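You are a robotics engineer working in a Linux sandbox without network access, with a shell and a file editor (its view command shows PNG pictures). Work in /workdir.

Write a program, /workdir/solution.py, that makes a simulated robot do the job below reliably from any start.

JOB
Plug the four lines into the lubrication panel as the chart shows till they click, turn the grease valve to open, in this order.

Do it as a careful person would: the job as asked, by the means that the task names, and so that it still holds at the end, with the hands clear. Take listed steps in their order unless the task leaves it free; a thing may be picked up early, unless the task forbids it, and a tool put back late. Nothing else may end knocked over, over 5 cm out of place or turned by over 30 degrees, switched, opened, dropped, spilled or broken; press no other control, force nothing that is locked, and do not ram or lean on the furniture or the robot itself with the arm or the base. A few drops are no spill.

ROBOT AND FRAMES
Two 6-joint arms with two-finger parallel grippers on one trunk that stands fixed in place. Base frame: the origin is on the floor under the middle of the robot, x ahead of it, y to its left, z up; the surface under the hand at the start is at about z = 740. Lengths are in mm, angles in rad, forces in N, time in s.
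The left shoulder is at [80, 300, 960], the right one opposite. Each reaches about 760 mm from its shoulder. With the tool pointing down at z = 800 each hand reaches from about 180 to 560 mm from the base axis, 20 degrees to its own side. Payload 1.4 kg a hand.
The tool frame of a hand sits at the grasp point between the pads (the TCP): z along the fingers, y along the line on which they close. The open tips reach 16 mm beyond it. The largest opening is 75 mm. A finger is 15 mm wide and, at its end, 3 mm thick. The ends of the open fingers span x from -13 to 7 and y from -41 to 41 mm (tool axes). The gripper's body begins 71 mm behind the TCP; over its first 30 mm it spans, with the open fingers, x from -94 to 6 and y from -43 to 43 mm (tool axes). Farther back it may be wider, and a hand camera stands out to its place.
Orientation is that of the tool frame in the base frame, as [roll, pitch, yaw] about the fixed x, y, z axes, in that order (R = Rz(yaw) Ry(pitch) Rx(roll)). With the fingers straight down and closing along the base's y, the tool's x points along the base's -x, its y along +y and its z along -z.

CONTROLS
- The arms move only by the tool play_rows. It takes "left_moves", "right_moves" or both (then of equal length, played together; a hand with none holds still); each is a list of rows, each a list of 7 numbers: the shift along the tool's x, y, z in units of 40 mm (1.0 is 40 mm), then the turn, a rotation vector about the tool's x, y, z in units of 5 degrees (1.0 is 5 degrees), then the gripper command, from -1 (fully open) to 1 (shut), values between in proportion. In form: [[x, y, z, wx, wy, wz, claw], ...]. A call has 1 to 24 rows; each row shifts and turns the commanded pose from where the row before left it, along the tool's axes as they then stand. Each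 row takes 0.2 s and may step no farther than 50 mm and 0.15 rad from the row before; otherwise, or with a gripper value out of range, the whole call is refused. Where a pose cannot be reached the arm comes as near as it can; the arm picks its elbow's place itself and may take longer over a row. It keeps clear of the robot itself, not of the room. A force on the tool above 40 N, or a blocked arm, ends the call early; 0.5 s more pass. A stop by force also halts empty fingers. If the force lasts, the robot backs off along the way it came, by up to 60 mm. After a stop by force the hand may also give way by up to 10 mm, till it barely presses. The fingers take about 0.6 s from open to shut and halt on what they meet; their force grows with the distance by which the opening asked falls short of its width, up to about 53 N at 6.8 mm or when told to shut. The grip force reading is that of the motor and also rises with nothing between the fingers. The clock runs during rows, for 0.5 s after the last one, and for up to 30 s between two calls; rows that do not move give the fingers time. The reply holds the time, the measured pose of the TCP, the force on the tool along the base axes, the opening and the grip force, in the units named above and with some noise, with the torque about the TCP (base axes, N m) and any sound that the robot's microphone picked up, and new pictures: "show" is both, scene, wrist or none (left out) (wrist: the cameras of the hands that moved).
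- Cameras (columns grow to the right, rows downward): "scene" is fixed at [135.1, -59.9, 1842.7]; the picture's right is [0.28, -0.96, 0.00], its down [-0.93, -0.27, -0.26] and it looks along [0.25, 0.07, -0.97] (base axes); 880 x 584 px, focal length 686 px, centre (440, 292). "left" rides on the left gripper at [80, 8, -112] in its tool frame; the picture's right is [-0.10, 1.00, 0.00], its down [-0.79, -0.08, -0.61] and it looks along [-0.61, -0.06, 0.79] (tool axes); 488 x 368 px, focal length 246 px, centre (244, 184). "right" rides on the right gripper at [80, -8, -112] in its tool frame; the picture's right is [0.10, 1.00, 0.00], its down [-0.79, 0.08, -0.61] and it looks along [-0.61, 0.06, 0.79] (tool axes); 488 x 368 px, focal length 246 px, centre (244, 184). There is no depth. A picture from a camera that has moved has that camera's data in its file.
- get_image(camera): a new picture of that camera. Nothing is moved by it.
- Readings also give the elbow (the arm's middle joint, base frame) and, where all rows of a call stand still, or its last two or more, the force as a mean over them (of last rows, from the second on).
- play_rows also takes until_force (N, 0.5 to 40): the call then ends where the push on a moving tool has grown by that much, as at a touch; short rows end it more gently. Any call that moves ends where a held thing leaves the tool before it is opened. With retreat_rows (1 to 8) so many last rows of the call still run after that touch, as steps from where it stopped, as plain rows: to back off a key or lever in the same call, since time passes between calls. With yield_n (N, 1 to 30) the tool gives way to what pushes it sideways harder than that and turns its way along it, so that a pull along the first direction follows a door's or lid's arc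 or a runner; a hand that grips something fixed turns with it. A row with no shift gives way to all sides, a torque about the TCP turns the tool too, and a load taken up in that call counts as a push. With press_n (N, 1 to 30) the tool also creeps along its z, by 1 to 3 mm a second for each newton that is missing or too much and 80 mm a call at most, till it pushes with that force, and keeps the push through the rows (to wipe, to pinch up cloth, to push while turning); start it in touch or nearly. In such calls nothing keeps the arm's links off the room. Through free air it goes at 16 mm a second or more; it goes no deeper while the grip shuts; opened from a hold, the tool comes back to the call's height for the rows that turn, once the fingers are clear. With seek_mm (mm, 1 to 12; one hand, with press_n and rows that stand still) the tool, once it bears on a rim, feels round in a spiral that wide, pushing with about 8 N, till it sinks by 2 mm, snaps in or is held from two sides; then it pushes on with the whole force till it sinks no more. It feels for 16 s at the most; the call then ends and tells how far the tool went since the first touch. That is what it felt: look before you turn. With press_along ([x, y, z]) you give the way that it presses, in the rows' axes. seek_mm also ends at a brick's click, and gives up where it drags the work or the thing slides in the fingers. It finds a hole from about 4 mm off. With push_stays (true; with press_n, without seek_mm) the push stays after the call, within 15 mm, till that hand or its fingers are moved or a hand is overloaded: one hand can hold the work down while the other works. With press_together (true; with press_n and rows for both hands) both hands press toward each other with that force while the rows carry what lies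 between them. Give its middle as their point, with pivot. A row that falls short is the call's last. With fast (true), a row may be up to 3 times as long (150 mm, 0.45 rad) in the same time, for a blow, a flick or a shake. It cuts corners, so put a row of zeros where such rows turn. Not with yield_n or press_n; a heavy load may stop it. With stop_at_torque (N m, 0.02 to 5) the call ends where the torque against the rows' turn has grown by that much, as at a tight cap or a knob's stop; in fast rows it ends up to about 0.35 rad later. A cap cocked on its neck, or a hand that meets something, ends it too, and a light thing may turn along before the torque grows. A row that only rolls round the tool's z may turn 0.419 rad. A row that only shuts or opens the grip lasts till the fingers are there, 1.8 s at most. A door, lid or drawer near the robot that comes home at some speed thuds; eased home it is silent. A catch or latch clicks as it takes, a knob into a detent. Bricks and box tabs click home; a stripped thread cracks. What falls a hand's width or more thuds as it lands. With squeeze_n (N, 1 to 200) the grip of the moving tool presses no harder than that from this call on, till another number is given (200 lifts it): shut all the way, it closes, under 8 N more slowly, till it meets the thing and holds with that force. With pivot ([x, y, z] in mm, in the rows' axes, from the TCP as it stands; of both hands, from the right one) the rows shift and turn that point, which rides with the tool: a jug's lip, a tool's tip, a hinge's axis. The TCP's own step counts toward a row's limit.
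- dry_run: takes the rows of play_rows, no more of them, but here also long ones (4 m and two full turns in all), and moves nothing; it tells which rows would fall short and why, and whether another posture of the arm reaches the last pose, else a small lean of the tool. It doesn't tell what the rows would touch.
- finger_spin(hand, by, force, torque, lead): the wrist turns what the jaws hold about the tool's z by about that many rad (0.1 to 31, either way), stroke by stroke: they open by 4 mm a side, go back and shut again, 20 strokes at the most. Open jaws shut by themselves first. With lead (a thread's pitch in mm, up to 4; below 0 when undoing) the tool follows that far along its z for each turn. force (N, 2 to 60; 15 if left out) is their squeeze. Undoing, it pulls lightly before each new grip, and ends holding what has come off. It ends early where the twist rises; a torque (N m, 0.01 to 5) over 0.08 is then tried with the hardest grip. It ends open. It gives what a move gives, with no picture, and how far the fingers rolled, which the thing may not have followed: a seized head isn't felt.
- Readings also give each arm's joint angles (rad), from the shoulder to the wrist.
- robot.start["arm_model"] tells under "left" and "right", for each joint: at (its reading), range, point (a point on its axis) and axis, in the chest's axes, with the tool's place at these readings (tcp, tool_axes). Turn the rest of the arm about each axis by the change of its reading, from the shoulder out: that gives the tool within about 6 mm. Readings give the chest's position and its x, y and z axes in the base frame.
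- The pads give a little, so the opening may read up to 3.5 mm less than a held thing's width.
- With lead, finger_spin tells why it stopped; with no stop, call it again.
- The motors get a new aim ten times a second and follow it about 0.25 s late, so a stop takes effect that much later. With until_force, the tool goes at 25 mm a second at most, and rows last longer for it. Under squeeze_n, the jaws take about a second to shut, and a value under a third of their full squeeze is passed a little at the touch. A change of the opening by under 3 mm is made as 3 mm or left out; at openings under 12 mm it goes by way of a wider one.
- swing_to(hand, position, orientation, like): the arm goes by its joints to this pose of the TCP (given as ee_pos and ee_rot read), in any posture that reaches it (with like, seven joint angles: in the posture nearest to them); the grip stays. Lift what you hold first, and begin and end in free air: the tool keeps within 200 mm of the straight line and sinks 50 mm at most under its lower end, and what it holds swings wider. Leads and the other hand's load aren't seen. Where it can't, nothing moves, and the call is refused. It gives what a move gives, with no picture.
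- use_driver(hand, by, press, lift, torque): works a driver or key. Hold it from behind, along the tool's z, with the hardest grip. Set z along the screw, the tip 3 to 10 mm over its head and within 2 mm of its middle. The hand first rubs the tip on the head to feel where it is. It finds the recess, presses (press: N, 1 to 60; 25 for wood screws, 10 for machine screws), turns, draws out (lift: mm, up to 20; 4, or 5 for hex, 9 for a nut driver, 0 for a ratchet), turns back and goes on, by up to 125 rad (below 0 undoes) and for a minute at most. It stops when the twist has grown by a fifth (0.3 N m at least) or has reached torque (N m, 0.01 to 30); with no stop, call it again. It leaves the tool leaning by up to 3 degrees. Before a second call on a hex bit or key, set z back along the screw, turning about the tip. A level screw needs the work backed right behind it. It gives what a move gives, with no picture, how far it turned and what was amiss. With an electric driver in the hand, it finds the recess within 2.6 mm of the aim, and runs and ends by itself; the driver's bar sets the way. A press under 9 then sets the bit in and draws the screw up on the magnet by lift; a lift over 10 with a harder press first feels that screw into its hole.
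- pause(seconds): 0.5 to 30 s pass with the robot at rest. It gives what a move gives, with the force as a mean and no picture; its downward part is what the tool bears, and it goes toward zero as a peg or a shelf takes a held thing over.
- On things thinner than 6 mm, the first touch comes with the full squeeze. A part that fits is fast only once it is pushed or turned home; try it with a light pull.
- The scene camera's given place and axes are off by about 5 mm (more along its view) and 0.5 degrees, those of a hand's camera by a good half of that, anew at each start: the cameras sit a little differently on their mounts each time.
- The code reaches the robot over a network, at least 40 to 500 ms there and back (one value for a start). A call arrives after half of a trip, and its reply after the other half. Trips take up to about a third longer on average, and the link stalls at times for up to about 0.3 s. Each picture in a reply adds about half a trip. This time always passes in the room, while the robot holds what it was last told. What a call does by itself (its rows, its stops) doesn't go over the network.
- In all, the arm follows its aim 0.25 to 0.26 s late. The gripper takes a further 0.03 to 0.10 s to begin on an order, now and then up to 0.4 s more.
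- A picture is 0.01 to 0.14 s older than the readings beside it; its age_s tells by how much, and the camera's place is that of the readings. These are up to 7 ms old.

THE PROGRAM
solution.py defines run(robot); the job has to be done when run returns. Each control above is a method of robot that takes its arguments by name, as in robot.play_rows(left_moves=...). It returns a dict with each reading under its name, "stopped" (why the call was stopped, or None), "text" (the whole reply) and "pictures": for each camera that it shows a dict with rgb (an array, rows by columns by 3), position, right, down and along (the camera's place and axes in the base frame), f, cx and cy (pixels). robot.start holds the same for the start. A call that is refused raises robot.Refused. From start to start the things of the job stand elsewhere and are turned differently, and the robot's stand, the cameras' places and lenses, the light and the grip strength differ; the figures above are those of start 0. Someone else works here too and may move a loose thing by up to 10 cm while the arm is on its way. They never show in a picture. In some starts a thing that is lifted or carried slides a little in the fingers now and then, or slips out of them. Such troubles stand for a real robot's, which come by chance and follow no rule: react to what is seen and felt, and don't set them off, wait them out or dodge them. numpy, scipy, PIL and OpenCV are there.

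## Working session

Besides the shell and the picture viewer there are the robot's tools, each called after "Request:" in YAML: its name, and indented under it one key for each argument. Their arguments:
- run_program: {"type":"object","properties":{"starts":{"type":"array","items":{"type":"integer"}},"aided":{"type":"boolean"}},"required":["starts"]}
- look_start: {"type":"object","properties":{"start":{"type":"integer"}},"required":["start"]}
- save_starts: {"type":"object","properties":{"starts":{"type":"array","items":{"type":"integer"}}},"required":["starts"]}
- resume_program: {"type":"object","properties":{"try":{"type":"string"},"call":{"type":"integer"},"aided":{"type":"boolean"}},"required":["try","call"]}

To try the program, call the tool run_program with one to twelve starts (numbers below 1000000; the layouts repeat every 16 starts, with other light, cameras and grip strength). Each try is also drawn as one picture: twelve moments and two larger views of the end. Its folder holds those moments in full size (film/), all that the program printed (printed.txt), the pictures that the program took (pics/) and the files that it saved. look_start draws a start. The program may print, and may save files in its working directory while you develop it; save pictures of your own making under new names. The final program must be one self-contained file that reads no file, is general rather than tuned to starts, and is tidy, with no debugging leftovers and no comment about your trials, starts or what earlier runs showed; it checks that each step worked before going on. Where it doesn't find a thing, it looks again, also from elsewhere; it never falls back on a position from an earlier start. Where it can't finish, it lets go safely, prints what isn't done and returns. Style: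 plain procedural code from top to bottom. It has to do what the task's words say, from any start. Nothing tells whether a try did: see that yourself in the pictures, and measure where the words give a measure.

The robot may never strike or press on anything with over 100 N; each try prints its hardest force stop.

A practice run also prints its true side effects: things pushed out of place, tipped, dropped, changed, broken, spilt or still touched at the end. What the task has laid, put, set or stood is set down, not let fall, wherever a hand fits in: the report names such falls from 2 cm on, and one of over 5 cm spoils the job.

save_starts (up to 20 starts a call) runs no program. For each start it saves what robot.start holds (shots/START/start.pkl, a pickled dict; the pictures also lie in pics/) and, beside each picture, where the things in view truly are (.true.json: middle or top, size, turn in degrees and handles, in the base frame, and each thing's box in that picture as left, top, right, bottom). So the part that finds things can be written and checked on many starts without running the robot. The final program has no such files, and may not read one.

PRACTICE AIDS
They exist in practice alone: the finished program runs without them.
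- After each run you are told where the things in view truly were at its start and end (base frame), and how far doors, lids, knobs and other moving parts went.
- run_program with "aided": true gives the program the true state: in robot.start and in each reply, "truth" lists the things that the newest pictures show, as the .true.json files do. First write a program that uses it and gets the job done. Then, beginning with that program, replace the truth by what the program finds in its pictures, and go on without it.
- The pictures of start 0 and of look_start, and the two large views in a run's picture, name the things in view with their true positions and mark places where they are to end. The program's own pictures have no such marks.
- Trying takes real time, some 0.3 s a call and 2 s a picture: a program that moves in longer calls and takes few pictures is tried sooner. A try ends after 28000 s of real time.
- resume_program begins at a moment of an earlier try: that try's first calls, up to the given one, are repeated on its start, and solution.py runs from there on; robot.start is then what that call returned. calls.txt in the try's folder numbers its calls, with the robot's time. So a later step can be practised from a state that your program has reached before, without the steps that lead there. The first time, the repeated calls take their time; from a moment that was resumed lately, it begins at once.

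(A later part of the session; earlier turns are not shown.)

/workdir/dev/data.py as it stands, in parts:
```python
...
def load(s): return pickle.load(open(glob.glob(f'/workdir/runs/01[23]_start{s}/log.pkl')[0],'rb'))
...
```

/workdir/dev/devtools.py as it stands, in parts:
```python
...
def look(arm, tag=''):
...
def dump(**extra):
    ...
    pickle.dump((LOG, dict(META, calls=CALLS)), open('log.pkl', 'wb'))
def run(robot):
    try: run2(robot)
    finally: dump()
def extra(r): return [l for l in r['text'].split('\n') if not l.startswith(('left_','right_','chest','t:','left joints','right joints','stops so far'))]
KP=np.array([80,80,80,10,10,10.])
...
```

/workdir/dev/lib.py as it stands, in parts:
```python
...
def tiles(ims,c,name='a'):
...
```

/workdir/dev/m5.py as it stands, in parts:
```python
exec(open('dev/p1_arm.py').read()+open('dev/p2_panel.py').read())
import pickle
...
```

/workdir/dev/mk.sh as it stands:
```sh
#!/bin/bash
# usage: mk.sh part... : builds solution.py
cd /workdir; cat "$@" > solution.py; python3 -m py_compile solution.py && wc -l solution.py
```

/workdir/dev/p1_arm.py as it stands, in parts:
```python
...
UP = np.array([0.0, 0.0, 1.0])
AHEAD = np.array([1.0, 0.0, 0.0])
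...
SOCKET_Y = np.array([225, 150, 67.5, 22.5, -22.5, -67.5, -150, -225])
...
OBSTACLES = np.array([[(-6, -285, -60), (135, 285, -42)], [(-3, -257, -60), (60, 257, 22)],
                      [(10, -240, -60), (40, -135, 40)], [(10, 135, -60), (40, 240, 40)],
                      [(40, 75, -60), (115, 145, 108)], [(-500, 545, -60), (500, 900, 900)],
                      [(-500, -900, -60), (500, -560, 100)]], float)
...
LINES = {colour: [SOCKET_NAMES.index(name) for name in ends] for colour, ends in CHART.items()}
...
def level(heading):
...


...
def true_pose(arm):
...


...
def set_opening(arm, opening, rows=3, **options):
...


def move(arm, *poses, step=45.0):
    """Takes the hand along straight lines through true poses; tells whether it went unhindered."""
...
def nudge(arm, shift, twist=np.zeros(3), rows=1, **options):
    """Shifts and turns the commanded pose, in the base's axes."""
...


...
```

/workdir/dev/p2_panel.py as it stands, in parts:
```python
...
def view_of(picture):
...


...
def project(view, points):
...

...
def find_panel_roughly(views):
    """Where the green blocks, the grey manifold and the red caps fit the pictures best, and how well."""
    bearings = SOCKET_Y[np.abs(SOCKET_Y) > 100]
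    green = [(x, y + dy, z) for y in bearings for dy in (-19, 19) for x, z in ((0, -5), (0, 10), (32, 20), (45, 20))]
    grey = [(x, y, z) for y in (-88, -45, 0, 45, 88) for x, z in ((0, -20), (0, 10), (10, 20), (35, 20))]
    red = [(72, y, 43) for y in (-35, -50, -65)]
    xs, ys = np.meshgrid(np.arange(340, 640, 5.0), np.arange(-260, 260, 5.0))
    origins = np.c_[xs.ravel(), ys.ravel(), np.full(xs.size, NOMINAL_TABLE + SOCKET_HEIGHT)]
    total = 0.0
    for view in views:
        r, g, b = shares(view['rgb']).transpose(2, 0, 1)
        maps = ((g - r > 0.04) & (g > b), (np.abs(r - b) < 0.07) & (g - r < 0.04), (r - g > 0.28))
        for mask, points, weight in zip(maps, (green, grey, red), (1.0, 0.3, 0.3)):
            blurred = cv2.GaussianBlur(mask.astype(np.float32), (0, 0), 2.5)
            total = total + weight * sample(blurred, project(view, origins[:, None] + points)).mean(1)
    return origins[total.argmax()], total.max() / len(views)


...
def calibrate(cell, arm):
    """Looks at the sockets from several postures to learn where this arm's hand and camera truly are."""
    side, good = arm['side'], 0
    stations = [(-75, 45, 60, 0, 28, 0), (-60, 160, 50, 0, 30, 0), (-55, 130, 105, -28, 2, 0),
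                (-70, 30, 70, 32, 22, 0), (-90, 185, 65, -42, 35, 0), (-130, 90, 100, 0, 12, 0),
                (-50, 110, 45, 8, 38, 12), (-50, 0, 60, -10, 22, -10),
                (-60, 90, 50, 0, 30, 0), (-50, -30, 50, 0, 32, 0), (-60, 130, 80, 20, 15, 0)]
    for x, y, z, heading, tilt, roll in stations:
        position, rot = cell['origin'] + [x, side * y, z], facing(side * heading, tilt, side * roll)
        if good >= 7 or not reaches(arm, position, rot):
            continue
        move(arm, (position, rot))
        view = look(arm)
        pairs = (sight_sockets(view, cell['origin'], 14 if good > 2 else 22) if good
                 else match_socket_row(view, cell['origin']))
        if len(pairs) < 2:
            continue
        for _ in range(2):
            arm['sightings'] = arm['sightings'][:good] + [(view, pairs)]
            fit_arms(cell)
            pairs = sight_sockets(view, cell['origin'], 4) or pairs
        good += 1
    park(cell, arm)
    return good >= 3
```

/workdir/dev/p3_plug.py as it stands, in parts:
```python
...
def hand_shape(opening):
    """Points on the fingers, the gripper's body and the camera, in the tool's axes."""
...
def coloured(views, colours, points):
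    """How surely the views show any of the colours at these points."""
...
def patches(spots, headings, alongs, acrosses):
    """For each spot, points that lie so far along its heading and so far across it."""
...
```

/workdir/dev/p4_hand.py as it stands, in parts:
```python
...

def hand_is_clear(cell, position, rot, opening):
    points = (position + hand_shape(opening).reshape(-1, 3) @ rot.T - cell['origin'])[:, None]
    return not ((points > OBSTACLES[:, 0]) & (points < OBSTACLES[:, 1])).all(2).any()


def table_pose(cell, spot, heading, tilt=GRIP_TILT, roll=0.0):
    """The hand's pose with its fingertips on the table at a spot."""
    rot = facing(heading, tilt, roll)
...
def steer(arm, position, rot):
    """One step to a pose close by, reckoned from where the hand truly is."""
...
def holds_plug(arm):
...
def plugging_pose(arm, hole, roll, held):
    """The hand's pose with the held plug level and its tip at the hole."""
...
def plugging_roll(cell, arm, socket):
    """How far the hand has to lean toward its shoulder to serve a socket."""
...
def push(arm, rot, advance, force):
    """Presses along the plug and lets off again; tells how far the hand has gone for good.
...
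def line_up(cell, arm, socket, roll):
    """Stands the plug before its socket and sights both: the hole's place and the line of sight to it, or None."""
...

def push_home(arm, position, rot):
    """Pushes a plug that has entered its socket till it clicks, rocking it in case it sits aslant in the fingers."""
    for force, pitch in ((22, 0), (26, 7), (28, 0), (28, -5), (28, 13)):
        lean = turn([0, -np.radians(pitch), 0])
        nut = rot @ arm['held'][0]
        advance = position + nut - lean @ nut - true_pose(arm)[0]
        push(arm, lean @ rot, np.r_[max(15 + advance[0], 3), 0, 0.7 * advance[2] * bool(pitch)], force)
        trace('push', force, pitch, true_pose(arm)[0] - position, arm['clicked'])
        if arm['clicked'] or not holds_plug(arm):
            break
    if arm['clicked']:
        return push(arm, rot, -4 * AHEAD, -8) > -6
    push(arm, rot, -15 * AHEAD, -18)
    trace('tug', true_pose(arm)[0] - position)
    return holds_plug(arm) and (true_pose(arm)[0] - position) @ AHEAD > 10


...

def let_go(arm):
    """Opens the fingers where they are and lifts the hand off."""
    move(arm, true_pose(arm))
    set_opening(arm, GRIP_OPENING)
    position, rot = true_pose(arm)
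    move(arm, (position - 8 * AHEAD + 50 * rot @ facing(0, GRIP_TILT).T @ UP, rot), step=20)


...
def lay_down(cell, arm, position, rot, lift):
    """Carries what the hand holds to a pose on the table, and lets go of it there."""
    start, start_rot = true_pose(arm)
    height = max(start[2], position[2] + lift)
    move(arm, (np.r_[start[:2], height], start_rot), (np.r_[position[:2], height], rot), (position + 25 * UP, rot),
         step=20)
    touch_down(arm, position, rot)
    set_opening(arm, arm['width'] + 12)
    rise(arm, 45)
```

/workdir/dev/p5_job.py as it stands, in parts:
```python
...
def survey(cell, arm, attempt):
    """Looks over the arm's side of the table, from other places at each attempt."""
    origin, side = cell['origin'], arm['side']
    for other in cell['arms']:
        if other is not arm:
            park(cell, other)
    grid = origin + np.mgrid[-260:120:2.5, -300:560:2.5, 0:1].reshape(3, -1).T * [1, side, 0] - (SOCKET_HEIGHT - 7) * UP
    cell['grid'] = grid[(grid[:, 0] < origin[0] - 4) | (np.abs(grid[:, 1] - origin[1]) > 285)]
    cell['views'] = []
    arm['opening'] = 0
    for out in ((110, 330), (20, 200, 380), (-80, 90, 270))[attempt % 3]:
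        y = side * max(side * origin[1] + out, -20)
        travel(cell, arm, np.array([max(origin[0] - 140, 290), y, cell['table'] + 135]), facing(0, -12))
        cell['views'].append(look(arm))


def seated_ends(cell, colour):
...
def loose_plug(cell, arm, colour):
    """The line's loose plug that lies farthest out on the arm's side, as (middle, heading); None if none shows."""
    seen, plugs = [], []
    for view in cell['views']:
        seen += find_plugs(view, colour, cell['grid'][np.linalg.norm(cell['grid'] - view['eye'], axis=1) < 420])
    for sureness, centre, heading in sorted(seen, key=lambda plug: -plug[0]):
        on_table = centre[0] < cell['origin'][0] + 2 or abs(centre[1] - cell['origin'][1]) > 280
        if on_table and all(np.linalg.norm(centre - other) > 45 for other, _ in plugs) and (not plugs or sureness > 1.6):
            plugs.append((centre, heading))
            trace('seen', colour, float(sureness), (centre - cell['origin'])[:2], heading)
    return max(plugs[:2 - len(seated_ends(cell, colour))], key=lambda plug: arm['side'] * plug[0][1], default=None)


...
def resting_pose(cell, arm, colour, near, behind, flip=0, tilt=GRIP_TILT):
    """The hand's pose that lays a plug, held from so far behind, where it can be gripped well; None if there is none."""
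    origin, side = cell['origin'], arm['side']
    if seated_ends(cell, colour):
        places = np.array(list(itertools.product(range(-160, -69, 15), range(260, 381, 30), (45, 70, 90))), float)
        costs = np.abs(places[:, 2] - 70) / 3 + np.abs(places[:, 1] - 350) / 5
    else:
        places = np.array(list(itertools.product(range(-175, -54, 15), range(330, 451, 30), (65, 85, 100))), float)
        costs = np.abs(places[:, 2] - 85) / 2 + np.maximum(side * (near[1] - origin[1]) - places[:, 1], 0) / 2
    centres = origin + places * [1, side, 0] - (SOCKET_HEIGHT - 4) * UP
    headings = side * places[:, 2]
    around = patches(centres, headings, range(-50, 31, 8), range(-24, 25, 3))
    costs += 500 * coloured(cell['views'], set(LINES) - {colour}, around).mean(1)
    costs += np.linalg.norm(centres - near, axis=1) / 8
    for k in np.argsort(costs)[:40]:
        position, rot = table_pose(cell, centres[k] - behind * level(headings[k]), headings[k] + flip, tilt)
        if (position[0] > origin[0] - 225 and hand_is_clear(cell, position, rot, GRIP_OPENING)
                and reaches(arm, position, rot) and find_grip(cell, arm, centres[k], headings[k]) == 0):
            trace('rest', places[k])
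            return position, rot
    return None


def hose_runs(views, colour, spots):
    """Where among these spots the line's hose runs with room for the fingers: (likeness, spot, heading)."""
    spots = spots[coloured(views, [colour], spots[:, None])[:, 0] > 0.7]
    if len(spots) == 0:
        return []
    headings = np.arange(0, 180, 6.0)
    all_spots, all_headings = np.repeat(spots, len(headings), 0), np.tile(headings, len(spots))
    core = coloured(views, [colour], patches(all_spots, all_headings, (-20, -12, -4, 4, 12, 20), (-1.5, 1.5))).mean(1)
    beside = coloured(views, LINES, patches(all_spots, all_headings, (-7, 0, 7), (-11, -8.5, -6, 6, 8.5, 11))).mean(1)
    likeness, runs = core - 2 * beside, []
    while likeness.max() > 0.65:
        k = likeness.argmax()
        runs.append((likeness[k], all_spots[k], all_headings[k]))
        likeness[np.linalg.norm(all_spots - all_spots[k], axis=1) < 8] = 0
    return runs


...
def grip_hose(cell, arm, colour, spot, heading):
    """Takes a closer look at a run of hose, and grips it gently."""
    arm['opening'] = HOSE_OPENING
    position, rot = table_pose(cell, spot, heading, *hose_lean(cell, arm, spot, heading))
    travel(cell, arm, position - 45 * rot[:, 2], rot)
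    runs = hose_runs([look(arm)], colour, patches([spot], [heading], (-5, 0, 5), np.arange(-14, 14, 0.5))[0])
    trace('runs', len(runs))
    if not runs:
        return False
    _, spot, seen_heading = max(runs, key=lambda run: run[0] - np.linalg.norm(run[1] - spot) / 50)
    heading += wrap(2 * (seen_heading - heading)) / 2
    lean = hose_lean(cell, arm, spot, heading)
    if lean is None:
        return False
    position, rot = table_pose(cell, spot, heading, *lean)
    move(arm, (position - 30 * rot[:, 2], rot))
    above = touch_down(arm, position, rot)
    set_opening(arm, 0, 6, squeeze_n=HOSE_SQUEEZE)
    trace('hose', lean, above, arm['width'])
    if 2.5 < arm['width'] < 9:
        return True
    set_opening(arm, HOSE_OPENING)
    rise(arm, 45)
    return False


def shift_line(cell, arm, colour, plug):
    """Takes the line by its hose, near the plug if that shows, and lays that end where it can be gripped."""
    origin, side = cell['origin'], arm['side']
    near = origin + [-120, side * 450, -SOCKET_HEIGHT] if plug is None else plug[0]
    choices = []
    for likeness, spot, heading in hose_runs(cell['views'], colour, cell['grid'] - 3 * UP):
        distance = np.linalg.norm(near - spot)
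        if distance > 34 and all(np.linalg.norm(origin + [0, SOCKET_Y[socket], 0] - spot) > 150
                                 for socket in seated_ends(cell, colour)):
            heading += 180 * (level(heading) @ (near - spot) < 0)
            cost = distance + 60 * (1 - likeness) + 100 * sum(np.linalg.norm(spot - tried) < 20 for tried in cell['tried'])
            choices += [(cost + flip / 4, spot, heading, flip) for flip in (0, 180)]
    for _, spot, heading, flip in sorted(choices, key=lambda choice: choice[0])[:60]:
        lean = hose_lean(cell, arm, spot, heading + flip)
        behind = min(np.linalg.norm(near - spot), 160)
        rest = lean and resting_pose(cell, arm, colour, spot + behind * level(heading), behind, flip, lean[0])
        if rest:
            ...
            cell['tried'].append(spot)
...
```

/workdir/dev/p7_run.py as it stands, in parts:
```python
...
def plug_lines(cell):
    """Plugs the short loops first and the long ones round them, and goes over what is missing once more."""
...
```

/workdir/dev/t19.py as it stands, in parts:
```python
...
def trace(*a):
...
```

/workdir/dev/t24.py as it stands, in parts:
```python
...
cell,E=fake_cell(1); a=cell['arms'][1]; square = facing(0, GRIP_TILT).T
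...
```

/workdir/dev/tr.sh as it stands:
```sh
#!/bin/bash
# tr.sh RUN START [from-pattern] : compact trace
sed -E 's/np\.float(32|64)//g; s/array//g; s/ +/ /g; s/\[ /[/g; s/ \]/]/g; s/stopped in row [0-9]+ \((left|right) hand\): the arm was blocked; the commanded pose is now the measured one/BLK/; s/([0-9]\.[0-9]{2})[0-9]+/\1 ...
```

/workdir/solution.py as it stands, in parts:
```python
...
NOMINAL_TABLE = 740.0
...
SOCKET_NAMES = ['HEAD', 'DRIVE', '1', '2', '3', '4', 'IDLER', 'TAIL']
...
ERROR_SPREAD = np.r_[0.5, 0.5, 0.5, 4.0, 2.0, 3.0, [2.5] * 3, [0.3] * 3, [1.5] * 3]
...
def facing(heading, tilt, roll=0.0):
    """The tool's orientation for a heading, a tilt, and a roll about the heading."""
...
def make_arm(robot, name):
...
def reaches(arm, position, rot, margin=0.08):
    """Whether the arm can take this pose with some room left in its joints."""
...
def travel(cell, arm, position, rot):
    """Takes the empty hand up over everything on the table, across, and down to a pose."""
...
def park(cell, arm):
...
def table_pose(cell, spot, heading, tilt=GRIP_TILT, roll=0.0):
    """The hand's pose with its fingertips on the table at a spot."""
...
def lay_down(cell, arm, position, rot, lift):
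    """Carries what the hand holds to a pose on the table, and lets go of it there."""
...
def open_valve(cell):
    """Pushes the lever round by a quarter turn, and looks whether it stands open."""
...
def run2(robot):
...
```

```bash
cd /workdir && dev/tr.sh 018 3 | sed -n '/clear blue/,/plug blue 7/p' | cut -c1-330;  dev/tr.sh 018 14 | sed -n '/plug blue 3/,/plug blue 7/p' | cut -c1-330; python3 dev/sh2.py 018 - 3:43,44,45,58,59,60,61,62,63
```

```text
== clear blue #40; 
seen blue 2.11 [-82.45 -192.92] -96.12; rest [-85. 330. 85.]; shift blue [-70. -37.5] 264.00 180 (5, 0) 155.95; runs 2; hose (5, 0) 1.08 5.00 #43; 
seen blue 2.08 [-104.19 -328.67] -116.03 #46; 
seen blue 1.86 [-32.62 158.65] 69.53 #46; 
== plug green 5 348.60 #46; 
seen green 2.10 [-184.03 -194.31] -90.76; close 2.13 [1.08 -1.74] 0.15 12 crowd 0.00; touch 1.75; width 14.60; held [12.81 0.2 -11.5] 0.52; land [-110. 390.] 5.83 #50; 
line [12.97 1.07 -11.63] 0.45 1 14.40; entry [9.28 2.47 -1.7]; push 22 0 [16.62 1.97 -0.97] True #52; 
== plug green 6 419.10 #52; 
seen green 2.07 [-171.52 -350.07] -32.66; close 2.16 [2.12 -0.92] 0.60 -24 crowd 0.00; touch 0.97; width 14.60; held [16.41 0.15 -11.21] 0.49 #56; 
line [17.06 1.03 -11.09] 0.42 1 14.60; entry [7.78 1.89 -0.36]; push 22 0 [15.72 2.78 0.16] True #58; 
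== plug blue 3 468.10 #58; 
seen blue 1.86 [-31.78 161.16] 70.81; rest [-55. 330. 85.]; shift blue [-47.5 120.] 66.00 0 (25, -12) 44.16; runs 1; hose (25, -20) 6.56 4.30 #61; 
seen blue 1.94 [-101.74 -329.73] -94.77; close 2.00 [0.62 -1.56] -1.76 0 crowd 0.00; touch 0.32; width 14.60; held [14.09 -0.14 -10.51] 0.47; land [-110. 390.] 6.23 #65; 
line [12.95 1.13 -10.6] 0.45 1 14.60; entry [4.17 0.71 -1.93]; push 22 0 [7.33 1.49 -1.47] False; push 26 7 [9.06 -1.43 -2.51] False; push 28 0 [15.17 -0.65 0.41] True #67; 
== plug blue 7 589.60 #67; 
== plug blue 3 494.70 #63; 
seen blue 2.02 [-101.6 -323.3] -86.13; close 2.06 [0.77 0.11] -0.41 0 crowd 0.00; touch 0.73; width 14.40; held [13.06 -0.17 -11.08] 0.53; land [-100. 390.] 2.51; hoist 170 [-14.34 71.21 -68.23] 0.00 [0. 1.3 0.3] ['stopped in row 5 (right hand): the held thing left the tool; the commanded pose is now the measured one'] #67; 
seen blue 1.83 [-92.24 -355.05] -89.32; close 2.11 [0.68 0.59] -0.28 0 crowd 0.00; touch 0.72; width 14.40; held [12.51 0. -10.72] 0.52; land [-110. 430.] 0.00 #71; 
line [13.9 0.26 -10.52] 0.41 1 14.40; entry [8.29 0.38 -0.61]; push 22 0 [14.01 0.73 0.41] True #73; 
== plug blue 7 587.30 #73; 
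```

View /workdir/v/a.png

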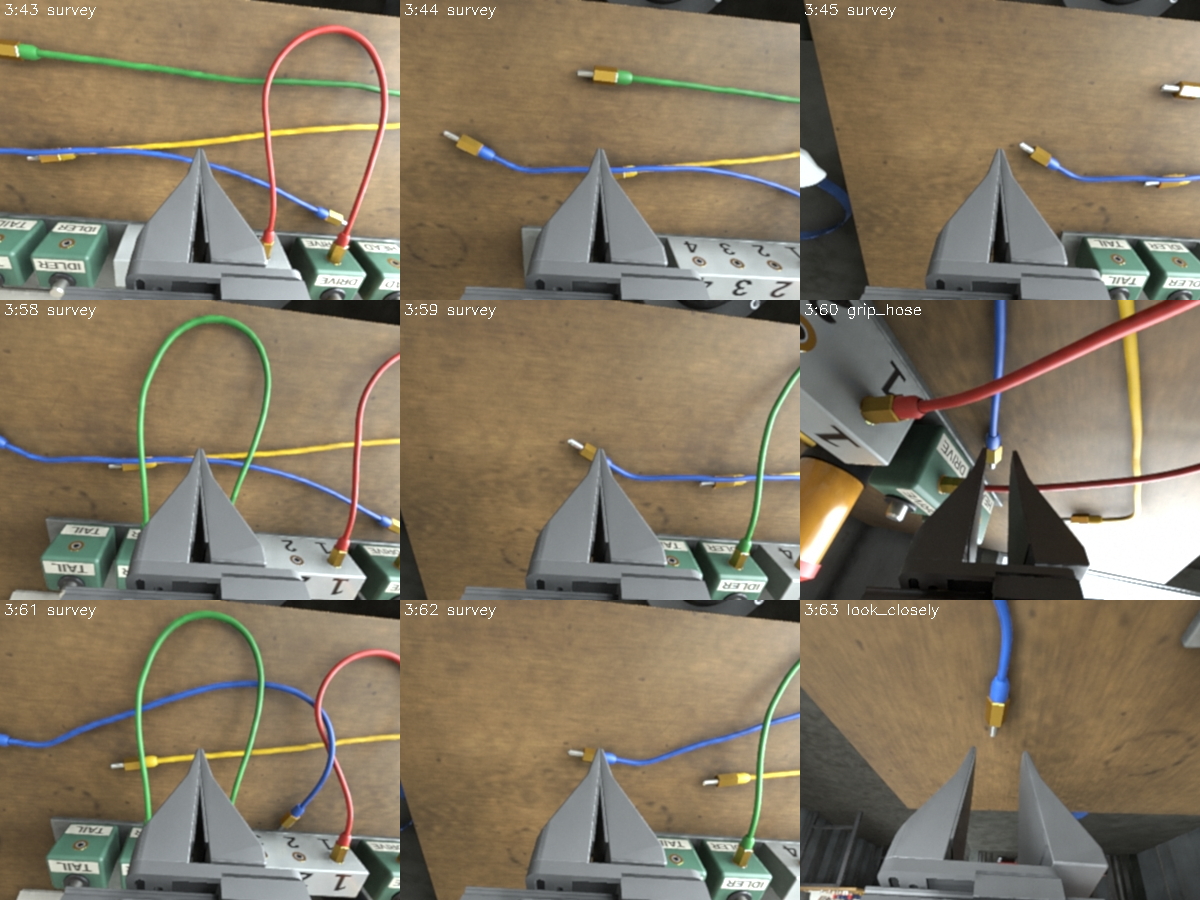

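```bash
cd /workdir
python3 - <<'E'
import re
p='dev/p4_hand.py'; s=open(p).read()
a=s.index('def push_home'); b=s.index('def let_go')
s=s[:a]+'''def regrip(arm, position, rot):
    """Lets a plug that sticks halfway straighten in its socket, and grips it anew."""
    move(arm, true_pose(arm))
    set_opening(arm, arm['width'] + 7)
    spot = np.array([true_pose(arm)[0][0] - 2.5, position[1], position[2] - 1])
    for _ in range(3):
        steer(arm, spot, rot)
    set_opening(arm, 0, 5)
    look(arm, 'regrip')


def push_home(arm, position, rot):
    """Pushes a plug that has entered its socket till it clicks."""
    for attempt, force in enumerate((23, 29, 25, 29, 29)):
        if attempt in (2, 4):
            regrip(arm, position, rot)
        if not holds_plug(arm):
            return False
        push(arm, rot, max((position - true_pose(arm)[0]) @ AHEAD + 17, 3) * AHEAD, force)
        trace('push', force, true_pose(arm)[0] - position, arm['clicked'])
        if arm['clicked'] or (true_pose(arm)[0] - position) @ AHEAD < 6:
            break
    return arm['clicked']


def insert(cell, arm, socket):
    """Brings the held plug into its socket and pushes it home.

    The tip comes in along the camera's line of sight, so that a wrong distance doesn't make it miss.
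    """
    roll, arm['clicked'] = plugging_roll(cell, arm, socket), False
    for across, up in ((0, 0), (0, -1.5), (0, 2), (1.8, 0), (-1.8, 0), (0, 4), (0, -3.5)):
        sighted = line_up(cell, arm, socket, roll)
        if sighted is None:
            break
        hole, ray = sighted
        position, rot = plugging_pose(arm, hole + [0, across, up], roll, arm['held'])
        for before in (15, 11, 8, 5.5, 3.5, 1.5):
            steer(arm, position - before * ray, rot)
        look(arm, 'mouth')
        nudge(arm, 7 * ray, rows=4)
        trace('ray', true_pose(arm)[0] - position)
        push(arm, rot, 3 * AHEAD, 8)
        trace('entry', true_pose(arm)[0] - position)
        if (true_pose(arm)[0] - position) @ AHEAD > 3 and push_home(arm, position, rot):
            return True
        jammed = (true_pose(arm)[0] - position) @ AHEAD > 9
        move(arm, (np.r_[position[0] - 25, true_pose(arm)[0][1:]], rot), step=8)
        if jammed:
            break
    return False


'''+s[b:]
s=s.replace('''    height = max(start[2], position[2] + lift)
''','''    if any((start[1] - y) * (position[1] - y) < 0 for y in cell['origin'][1] + SOCKET_Y[list(cell['seated'])]):
        lift = max(lift, 85)
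    height = max(start[2], position[2] + lift)
''')
s=s.replace('''def hand_is_clear(cell, position, rot, opening):
    points = (position + hand_shape(opening).reshape(-1, 3) @ rot.T - cell['origin'])[:, None]
    return not ((points > OBSTACLES[:, 0]) & (points < OBSTACLES[:, 1])).all(2).any()
''','''def hand_is_clear(cell, position, rot, opening):
    """Whether the hand keeps off the panel, the room and the plugs that are home."""
    plugs = [[(-90, y - 18, -25), (0, y + 18, 25)] for y in SOCKET_Y[list(cell['seated'])]]
    boxes = np.array([*OBSTACLES, *plugs])
    points = (position + hand_shape(opening).reshape(-1, 3) @ rot.T - cell['origin'])[:, None]
    return not ((points > boxes[:, 0]) & (points < boxes[:, 1])).all(2).any()
''')
open(p,'w').write(s)

p='dev/p5_job.py'; s=open(p).read()
s=s.replace("((110, 330), (20, 200, 380), (-80, 90, 270))","((90, 240, 390), (20, 170, 320), (-80, 130, 280, 430))")
s=s.replace('''    return max(plugs[:2 - len(seated_ends(cell, colour))], key=lambda plug: arm['side'] * plug[0][1], default=None)
''','''    loose = 2 - len(seated_ends(cell, colour))
    plug = max(plugs[:loose], key=lambda plug: arm['side'] * plug[0][1], default=None)
    if plug and len(plugs) < loose and arm['side'] * (plug[0] - cell['origin'] + 100 * level(plug[1]))[1] < 0:
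        return None
    return plug
''')
s=s.replace("range(330, 451, 30), (65, 85, 100)","range(330, 421, 30), (65, 85, 100)")
s=s.replace('''def hose_runs(views, colour, spots):''','''def on_plate(cell, points):
    offsets = points - cell['origin']
    return (offsets[..., 0] > -6) & (np.abs(offsets[..., 1]) < 285)


def hose_runs(cell, views, colour, spots):''')
s=s.replace('''    beside = coloured(views, LINES, patches(all_spots, all_headings, (-7, 0, 7), (-11, -8.5, -6, 6, 8.5, 11))).mean(1)
    likeness, runs = core - 2 * beside, []''','''    beside = patches(all_spots, all_headings, (-7, 0, 7), (-11, -8.5, -6, 6, 8.5, 11))
    likeness, runs = core - 2 * (coloured(views, LINES, beside) * ~on_plate(cell, beside)).mean(1), []''')
s=s.replace('''        runs.append((likeness[k], all_spots[k], all_headings[k]))
''','''        shy = 4 * on_plate(cell, all_spots[k] + 8 * AHEAD)
        runs.append((likeness[k], all_spots[k] - shy * AHEAD, all_headings[k]))
''')
s=s.replace("hose_runs([look(arm)]","hose_runs(cell, [look(arm)]").replace("hose_runs(cell['views']","hose_runs(cell, cell['views']")
open(p,'w').write(s)
E
grep -n "shy" dev/p5_job.py
```

```text
91:        shy = 4 * on_plate(cell, all_spots[k] + 8 * AHEAD)
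92:        runs.append((likeness[k], all_spots[k] - shy * AHEAD, all_headings[k]))
```

```bash
cd /workdir && python3 - <<'E'
p='dev/p5_job.py'; s=open(p).read()
s=s.replace('''        shy = 4 * on_plate(cell, all_spots[k] + 8 * AHEAD)
        runs.append((likeness[k], all_spots[k] - shy * AHEAD, all_headings[k]))
''','''        spot = all_spots[k].copy()
        if on_plate(cell, spot + 8 * AHEAD):
            spot[0] = cell['origin'][0] - 14
        runs.append((likeness[k], spot, all_headings[k]))
''')
open(p,'w').write(s)
E
cat > dev/t29.py <<'E'
exec(open('/workdir/dev/lib.py').read())
import json,os
for d in sorted(glob.glob('/workdir/shots/*'),key=lambda d:int(d.split('/')[-1])):
    st=pickle.load(open(d+'/start.pkl','rb'))
    piv=None
    for f in glob.glob(d+'/pics/*.true.json'):
        j=json.load(open(f)); j=j if isinstance(j,list) else j.get('things',j)
        for t in j:
            if 'valve' in t['name']: piv=np.array(t['centre'])
    o,s=find_panel_roughly([view_of(st['pictures']['scene'])])
    v=view_of(st['pictures']['scene']); v['rgb']=v['rgb'].copy(); u=project(v,o).astype(int); v['rgb'][max(u[1]-90,0):u[1]+90,max(u[0]-160,0):u[0]+160]=200
    print(d.split('/')[-1],(o-piv+[70,-43,36])[:2],round(float(s),2),round(float(find_panel_roughly([v])[1]),2),end=' | ')
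E
python3 dev/t29.py
```

```text
0 [15. -5.] 1.28 0.58 | 1 [-10. -10.] 0.48 0.32 | 2 [ 5. 10.] 1.24 0.56 | 3 [10. 10.] 1.37 0.48 | 4 [0. 5.] 1.32 0.57 | 5 [0. 0.] 1.31 0.73 | 6 [-15.   0.] 1.37 0.55 | 7 [20.  0.] 0.81 0.41 | 8 [ 5. -5.] 1.31 0.47 | 9 [-10.   0.] 1.15 0.57 | 10 [0. 0.] 1.39 0.6 | 11 [-10.   0.] 1.11 0.54 | 12 [5. 0.] 1.39 0.58 | 13 [5. 5.] 1.23 0.38 | 14 [10.  5.] 1.39 0.59 | 15 [-5. -5.] 1.4 0.47 | 
```

Request:
save_starts:
  starts: [101,102,103,104,105,106,107,108,109,110,111,112,113,114,115,116,117,118,119,120]

```text
shots/101: start.pkl, pics/000_scene.true.json, pics/000_right.true.json, pics/000_left.true.json
shots/102: start.pkl, pics/000_scene.true.json, pics/000_right.true.json, pics/000_left.true.json
shots/103: start.pkl, pics/000_scene.true.json, pics/000_right.true.json, pics/000_left.true.json
shots/104: start.pkl, pics/000_scene.true.json, pics/000_right.true.json, pics/000_left.true.json
shots/105: start.pkl, pics/000_scene.true.json, pics/000_right.true.json, pics/000_left.true.json
shots/106: start.pkl, pics/000_scene.true.json, pics/000_right.true.json, pics/000_left.true.json
shots/107: start.pkl, pics/000_scene.true.json, pics/000_right.true.json, pics/000_left.true.json
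shots/108: start.pkl, pics/000_scene.true.json, pics/000_right.true.json, pics/000_left.true.json
shots/109: start.pkl, pics/000_scene.true.json, pics/000_right.true.json, pics/000_left.true.json
shots/110: start.pkl, pics/000_scene.true.json, pics/000_right.true.json, pics/000_left.true.json
shots/111: start.pkl, pics/000_scene.true.json, pics/000_right.true.json, pics/000_left.true.json
shots/112: start.pkl, pics/000_scene.true.json, pics/000_right.true.json, pics/000_left.true.json
shots/113: start.pkl, pics/000_scene.true.json, pics/000_right.true.json, pics/000_left.true.json
shots/114: start.pkl, pics/000_scene.true.json, pics/000_right.true.json, pics/000_left.true.json
shots/115: start.pkl, pics/000_scene.true.json, pics/000_right.true.json, pics/000_left.true.json
shots/116: start.pkl, pics/000_scene.true.json, pics/000_right.true.json, pics/000_left.true.json
shots/117: start.pkl, pics/000_scene.true.json, pics/000_right.true.json, pics/000_left.true.json
shots/118: start.pkl, pics/000_scene.true.json, pics/000_right.true.json, pics/000_left.true.json
shots/119: start.pkl, pics/000_scene.true.json, pics/000_right.true.json, pics/000_left.true.json
shots/120: start.pkl, pics/000_scene.true.json, pics/000_right.true.json, pics/000_left.true.json
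```

Request:
save_starts:
  starts: [121,122,123,124,125,126,127,128,129,130,131,132,133,134,135,136,137,138,139,140]

```text
shots/121: start.pkl, pics/000_scene.true.json, pics/000_right.true.json, pics/000_left.true.json
shots/122: start.pkl, pics/000_scene.true.json, pics/000_right.true.json, pics/000_left.true.json
shots/123: start.pkl, pics/000_scene.true.json, pics/000_right.true.json, pics/000_left.true.json
shots/124: start.pkl, pics/000_scene.true.json, pics/000_right.true.json, pics/000_left.true.json
shots/125: start.pkl, pics/000_scene.true.json, pics/000_right.true.json, pics/000_left.true.json
shots/126: start.pkl, pics/000_scene.true.json, pics/000_right.true.json, pics/000_left.true.json
shots/127: start.pkl, pics/000_scene.true.json, pics/000_right.true.json, pics/000_left.true.json
shots/128: start.pkl, pics/000_scene.true.json, pics/000_right.true.json, pics/000_left.true.json
shots/129: start.pkl, pics/000_scene.true.json, pics/000_right.true.json, pics/000_left.true.json
shots/130: start.pkl, pics/000_scene.true.json, pics/000_right.true.json, pics/000_left.true.json
shots/131: start.pkl, pics/000_scene.true.json, pics/000_right.true.json, pics/000_left.true.json
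shots/132: start.pkl, pics/000_scene.true.json, pics/000_right.true.json, pics/000_left.true.json
shots/133: start.pkl, pics/000_scene.true.json, pics/000_right.true.json, pics/000_left.true.json
shots/134: start.pkl, pics/000_scene.true.json, pics/000_right.true.json, pics/000_left.true.json
shots/135: start.pkl, pics/000_scene.true.json, pics/000_right.true.json, pics/000_left.true.json
shots/136: start.pkl, pics/000_scene.true.json, pics/000_right.true.json, pics/000_left.true.json
shots/137: start.pkl, pics/000_scene.true.json, pics/000_right.true.json, pics/000_left.true.json
shots/138: start.pkl, pics/000_scene.true.json, pics/000_right.true.json, pics/000_left.true.json
shots/139: start.pkl, pics/000_scene.true.json, pics/000_right.true.json, pics/000_left.true.json
shots/140: start.pkl, pics/000_scene.true.json, pics/000_right.true.json, pics/000_left.true.json
```

```bash
cd /workdir && cat > dev/t29.py <<'E'
exec(open('/workdir/dev/lib.py').read())
import json,os
ims=[]
for d in sorted(glob.glob('/workdir/shots/*'),key=lambda d:int(d.split('/')[-1])):
    st=pickle.load(open(d+'/start.pkl','rb'))
    piv=None
    for f in glob.glob(d+'/pics/*.true.json'):
        j=json.load(open(f)); j=j if isinstance(j,list) else j.get('things',j)
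        for t in j:
            if 'valve' in t['name']: piv=np.array(t['centre'])
    v=view_of(st['pictures']['scene'])
    r=find_panel_roughly([v]); o,s=r if isinstance(r,tuple) else (r,0)
    e=(o-piv+[70,-43,36])[:2]
    print(d.split('/')[-1],e.astype(int),round(float(s),2),end=' | ')
    if s<0.9 or np.abs(e).max()>20: im=v['rgb'][60:400,200:700].copy(); cv2.putText(im,d.split('/')[-1],(3,14),0,.5,(255,255,255),1); ims.append(cv2.resize(im,None,fx=.6,fy=.6,interpolation=cv2.INTER_AREA))
if ims: tiles(ims[:12],4)
E
python3 dev/t29.py
```

```text
0 [15 -5] 1.28 | 1 [-10 -10] 0.48 | 2 [ 5 10] 1.24 | 3 [10 10] 1.37 | 4 [0 5] 1.32 | 5 [0 0] 1.31 | 6 [-15   0] 1.37 | 7 [20  0] 0.81 | 8 [ 5 -5] 1.31 | 9 [-10   0] 1.15 | 10 [0 0] 1.39 | 11 [-10   0] 1.11 | 12 [5 0] 1.39 | 13 [5 5] 1.23 | 14 [10  5] 1.39 | 15 [-5 -5] 1.4 | 101 [0 5] 1.31 | 102 [0 5] 1.42 | 103 [-35 -30] 0.77 | 104 [ 0 10] 1.35 | 105 [15 10] 1.36 | 106 [0 0] 1.44 | 107 [5 0] 1.08 | 108 [-5  5] 1.35 | 109 [10  0] 1.39 | 110 [-5  0] 1.42 | 111 [0 0] 1.28 | 112 [-5  0] 1.2 | 113 [0 5] 1.31 | 114 [-5 15] 1.32 | 115 [ -5 -10] 1.33 | 116 [ 5 -5] 1.28 | 117 [-10  -5] 0.85 | 118 [5 0] 1.35 | 119 [0 5] 1.42 | 120 [ 5 -5] 1.44 | 121 [5 5] 1.38 | 122 [-15 -20] 1.34 | 123 [0 5] 1.25 | 124 [0 0] 1.36 | 125 [ -5 -50] 0.81 | 126 [0 0] 1.36 | 127 [15  0] 1.35 | 128 [-5 -5] 1.29 | 129 [-5 10] 1.28 | 130 [-5 10] 1.11 | 131 [  0 -20] 1.19 | 132 [ -5 -10] 1.01 | 133 [-5  0] 0.77 | 134 [-15 -20] 1.06 | 135 [0 0] 1.26 | 136 [  0 -10] 1.12 | 137 [ 0 -5] 1.45 | 138 [-5 -5] 1.4 | 139 [ 0 -5] 0.97 | 140 [ 0 -5] 1.34 | 
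```

View /workdir/v/a.png

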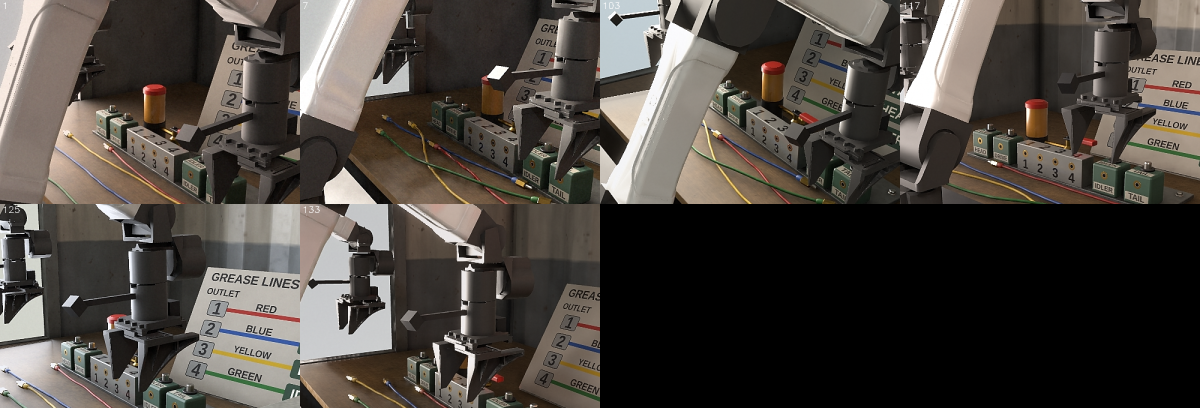

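```bash
cd /workdir && cat > dev/t30.py <<'E'
exec(open('/workdir/dev/lib.py').read())
import json,os
R={}
for d in sorted(glob.glob('/workdir/shots/*'),key=lambda d:int(d.split('/')[-1])):
    st=pickle.load(open(d+'/start.pkl','rb'))
    piv=None
    for f in glob.glob(d+'/pics/*.true.json'):
        j=json.load(open(f)); j=j if isinstance(j,list) else j.get('things',j)
        for t in j:
            if 'valve' in t['name']: piv=np.array(t['centre'])
    V={k:view_of(p) for k,p in st['pictures'].items()}
    for name,vs in (('scene',['scene']),('all',['scene','left','right']),('hands',['left','right'])):
        o,s=find_panel_roughly([V[k] for k in vs])
        R.setdefault(name,[]).append([int(d.split('/')[-1]),*(o-piv+[70,-43,36])[:2],s])
for k,r in R.items():
    r=np.array(r); print(k,r[:,1:3].std(0),r[:,1:3].mean(0),[list(x.round(1)) for x in r if np.abs(x[1:3]).max()>22].__repr__().replace('np.float64',''))
E
python3 dev/t30.py
```

```text
scene [ 8.65 10.47] [-0.8  -1.96] [[(103.0), (-35.0), (-30.0), (0.8)], [(125.0), (-5.0), (-50.0), (0.8)]]
all [6.64 8.15] [-0.27 -0.98] [[(125.0), (-10.0), (-30.0), (0.5)], [(134.0), (-15.0), (-30.0), (0.5)]]
hands [21.27 15.08] [4.46 0.36] [[(10.0), (-5.0), (-35.0), (0.4)], [(11.0), (25.0), (5.0), (0.4)], [(106.0), (-10.0), (-25.0), (0.4)], [(107.0), (35.0), (20.0), (0.5)], [(123.0), (25.0), (15.0), (0.5)], [(134.0), (135.0), (75.0), (0.4)], [(137.0), (35.0), (-40.0), (0.4)], [(138.0), (-5.0), (-35.0), (0.4)], [(139.0), (30.0), (20.0), (0.5)]]
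```

```bash
cd /workdir && python3 - <<'E'
p='dev/p2_panel.py'; s=open(p).read()
s=s.replace('''the red caps fit the pictures best, and how well."""''','''the red lever fit the pictures best."""''')
s=s.replace("    return origins[total.argmax()], total.max() / len(views)\n","    return origins[total.argmax()]\n")
s=s.replace('''    for x, y, z, heading, tilt, roll in stations:
        position, rot = cell['origin'] + [x, side * y, z], facing(side * heading, tilt, side * roll)
        if good >= 7 or not reaches(arm, position, rot):
            continue
''','''    for n, (x, y, z, heading, tilt, roll) in enumerate(stations):
        position, rot = cell['origin'] + [x, side * y, z], facing(side * heading, tilt, side * roll)
        if good >= 7 or n - good > 6 or not reaches(arm, position, rot):
            continue
''')
s=s.rstrip('\n')+'''


def find_panel(cell, robot):
    """Finds the panel and calibrates both arms at it; where that fails, it looks again from elsewhere."""
    views = [view_of(picture) for picture in robot.start['pictures'].values()]
    for ahead in (330.0, 400.0, None):
        cell['origin'] = cell['rough_origin'] = find_panel_roughly(views)
        cell['table'] = NOMINAL_TABLE
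        for arm in cell['arms']:
            arm.update(errors=np.zeros(len(ERROR_SPREAD)), shift=np.zeros(3), sightings=[])
        if all(calibrate(cell, arm) for arm in cell['arms']):
            return True
        if ahead is None:
            return False
        views = []
        for arm in cell['arms']:
            for out in (100, 260):
                travel(cell, arm, np.array([ahead, arm['side'] * out, NOMINAL_TABLE + 190]), facing(0, 10))
                views.append(look(arm))
            park(cell, arm)
        views.append(view_of(robot.get_image(camera='scene')['pictures']['scene']))


'''
open(p,'w').write(s)
p='dev/p7_run.py'; s=open(p).read()
s=s.rstrip('\n')+'''


def withdraw(cell, arm):
    """Sets down whatever the hand still holds, and takes it out of the way."""
    arm['aim'] = arm['read']
    if arm['opening'] == 0 and arm['width'] > 2.5:
        lay_down(cell, arm, *table_pose(cell, cell['origin'] + [-90, arm['side'] * 320, 0], arm['side'] * 45), 90)
    park(cell, arm)


def run(robot):
    cell = dict(arms=[make_arm(robot, 'left'), make_arm(robot, 'right')], seated=set(), tried=[])
    valve_open = False
    try:
        if not find_panel(cell, robot):
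            print('The lubrication panel was not found.')
        elif plug_lines(cell):
            valve_open = open_valve(cell)
    except robot.Refused as refusal:
        print('A move was refused:', refusal)
    for arm in cell['arms']:
        withdraw(cell, arm)
    for colour, sockets in LINES.items():
        for socket in set(sockets) - cell['seated']:
            print(f'Not done: the {colour} line is not plugged into {SOCKET_NAMES[socket]}.')
    print('All four lines are plugged in and the valve is open.' if valve_open else 'Not done: the valve is not open.')
'''
open(p,'w').write(s)
p='dev/devtools.py'; s=open(p).read()
s=s.replace('''def run(robot):
    try: run2(robot)
    finally: dump()
''','''_run = run
_find_panel = find_panel
def find_panel(cell, robot):
    ok = _find_panel(cell, robot)
    META.update(origin=cell['origin'], table=cell['table'], errors=[a['errors'] for a in cell['arms']])
    trace('== panel', ok, cell['origin'] - cell['rough_origin'], [len(a['sightings']) for a in cell['arms']])
    return ok
def run(robot):
    try: _run(robot)
    finally: dump()
''')
open(p,'w').write(s)
E
cat > dev/dev.sh <<'E'
#!/bin/bash
cd /workdir; dev/mk.sh dev/p[1-7]_*.py dev/devtools.py
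E
chmod +x dev/dev.sh; dev/dev.sh; python3 -m pyflakes solution.py 2>&1 | head
```

```text
1339 solution.py
python3.13: No module named pyflakes
```

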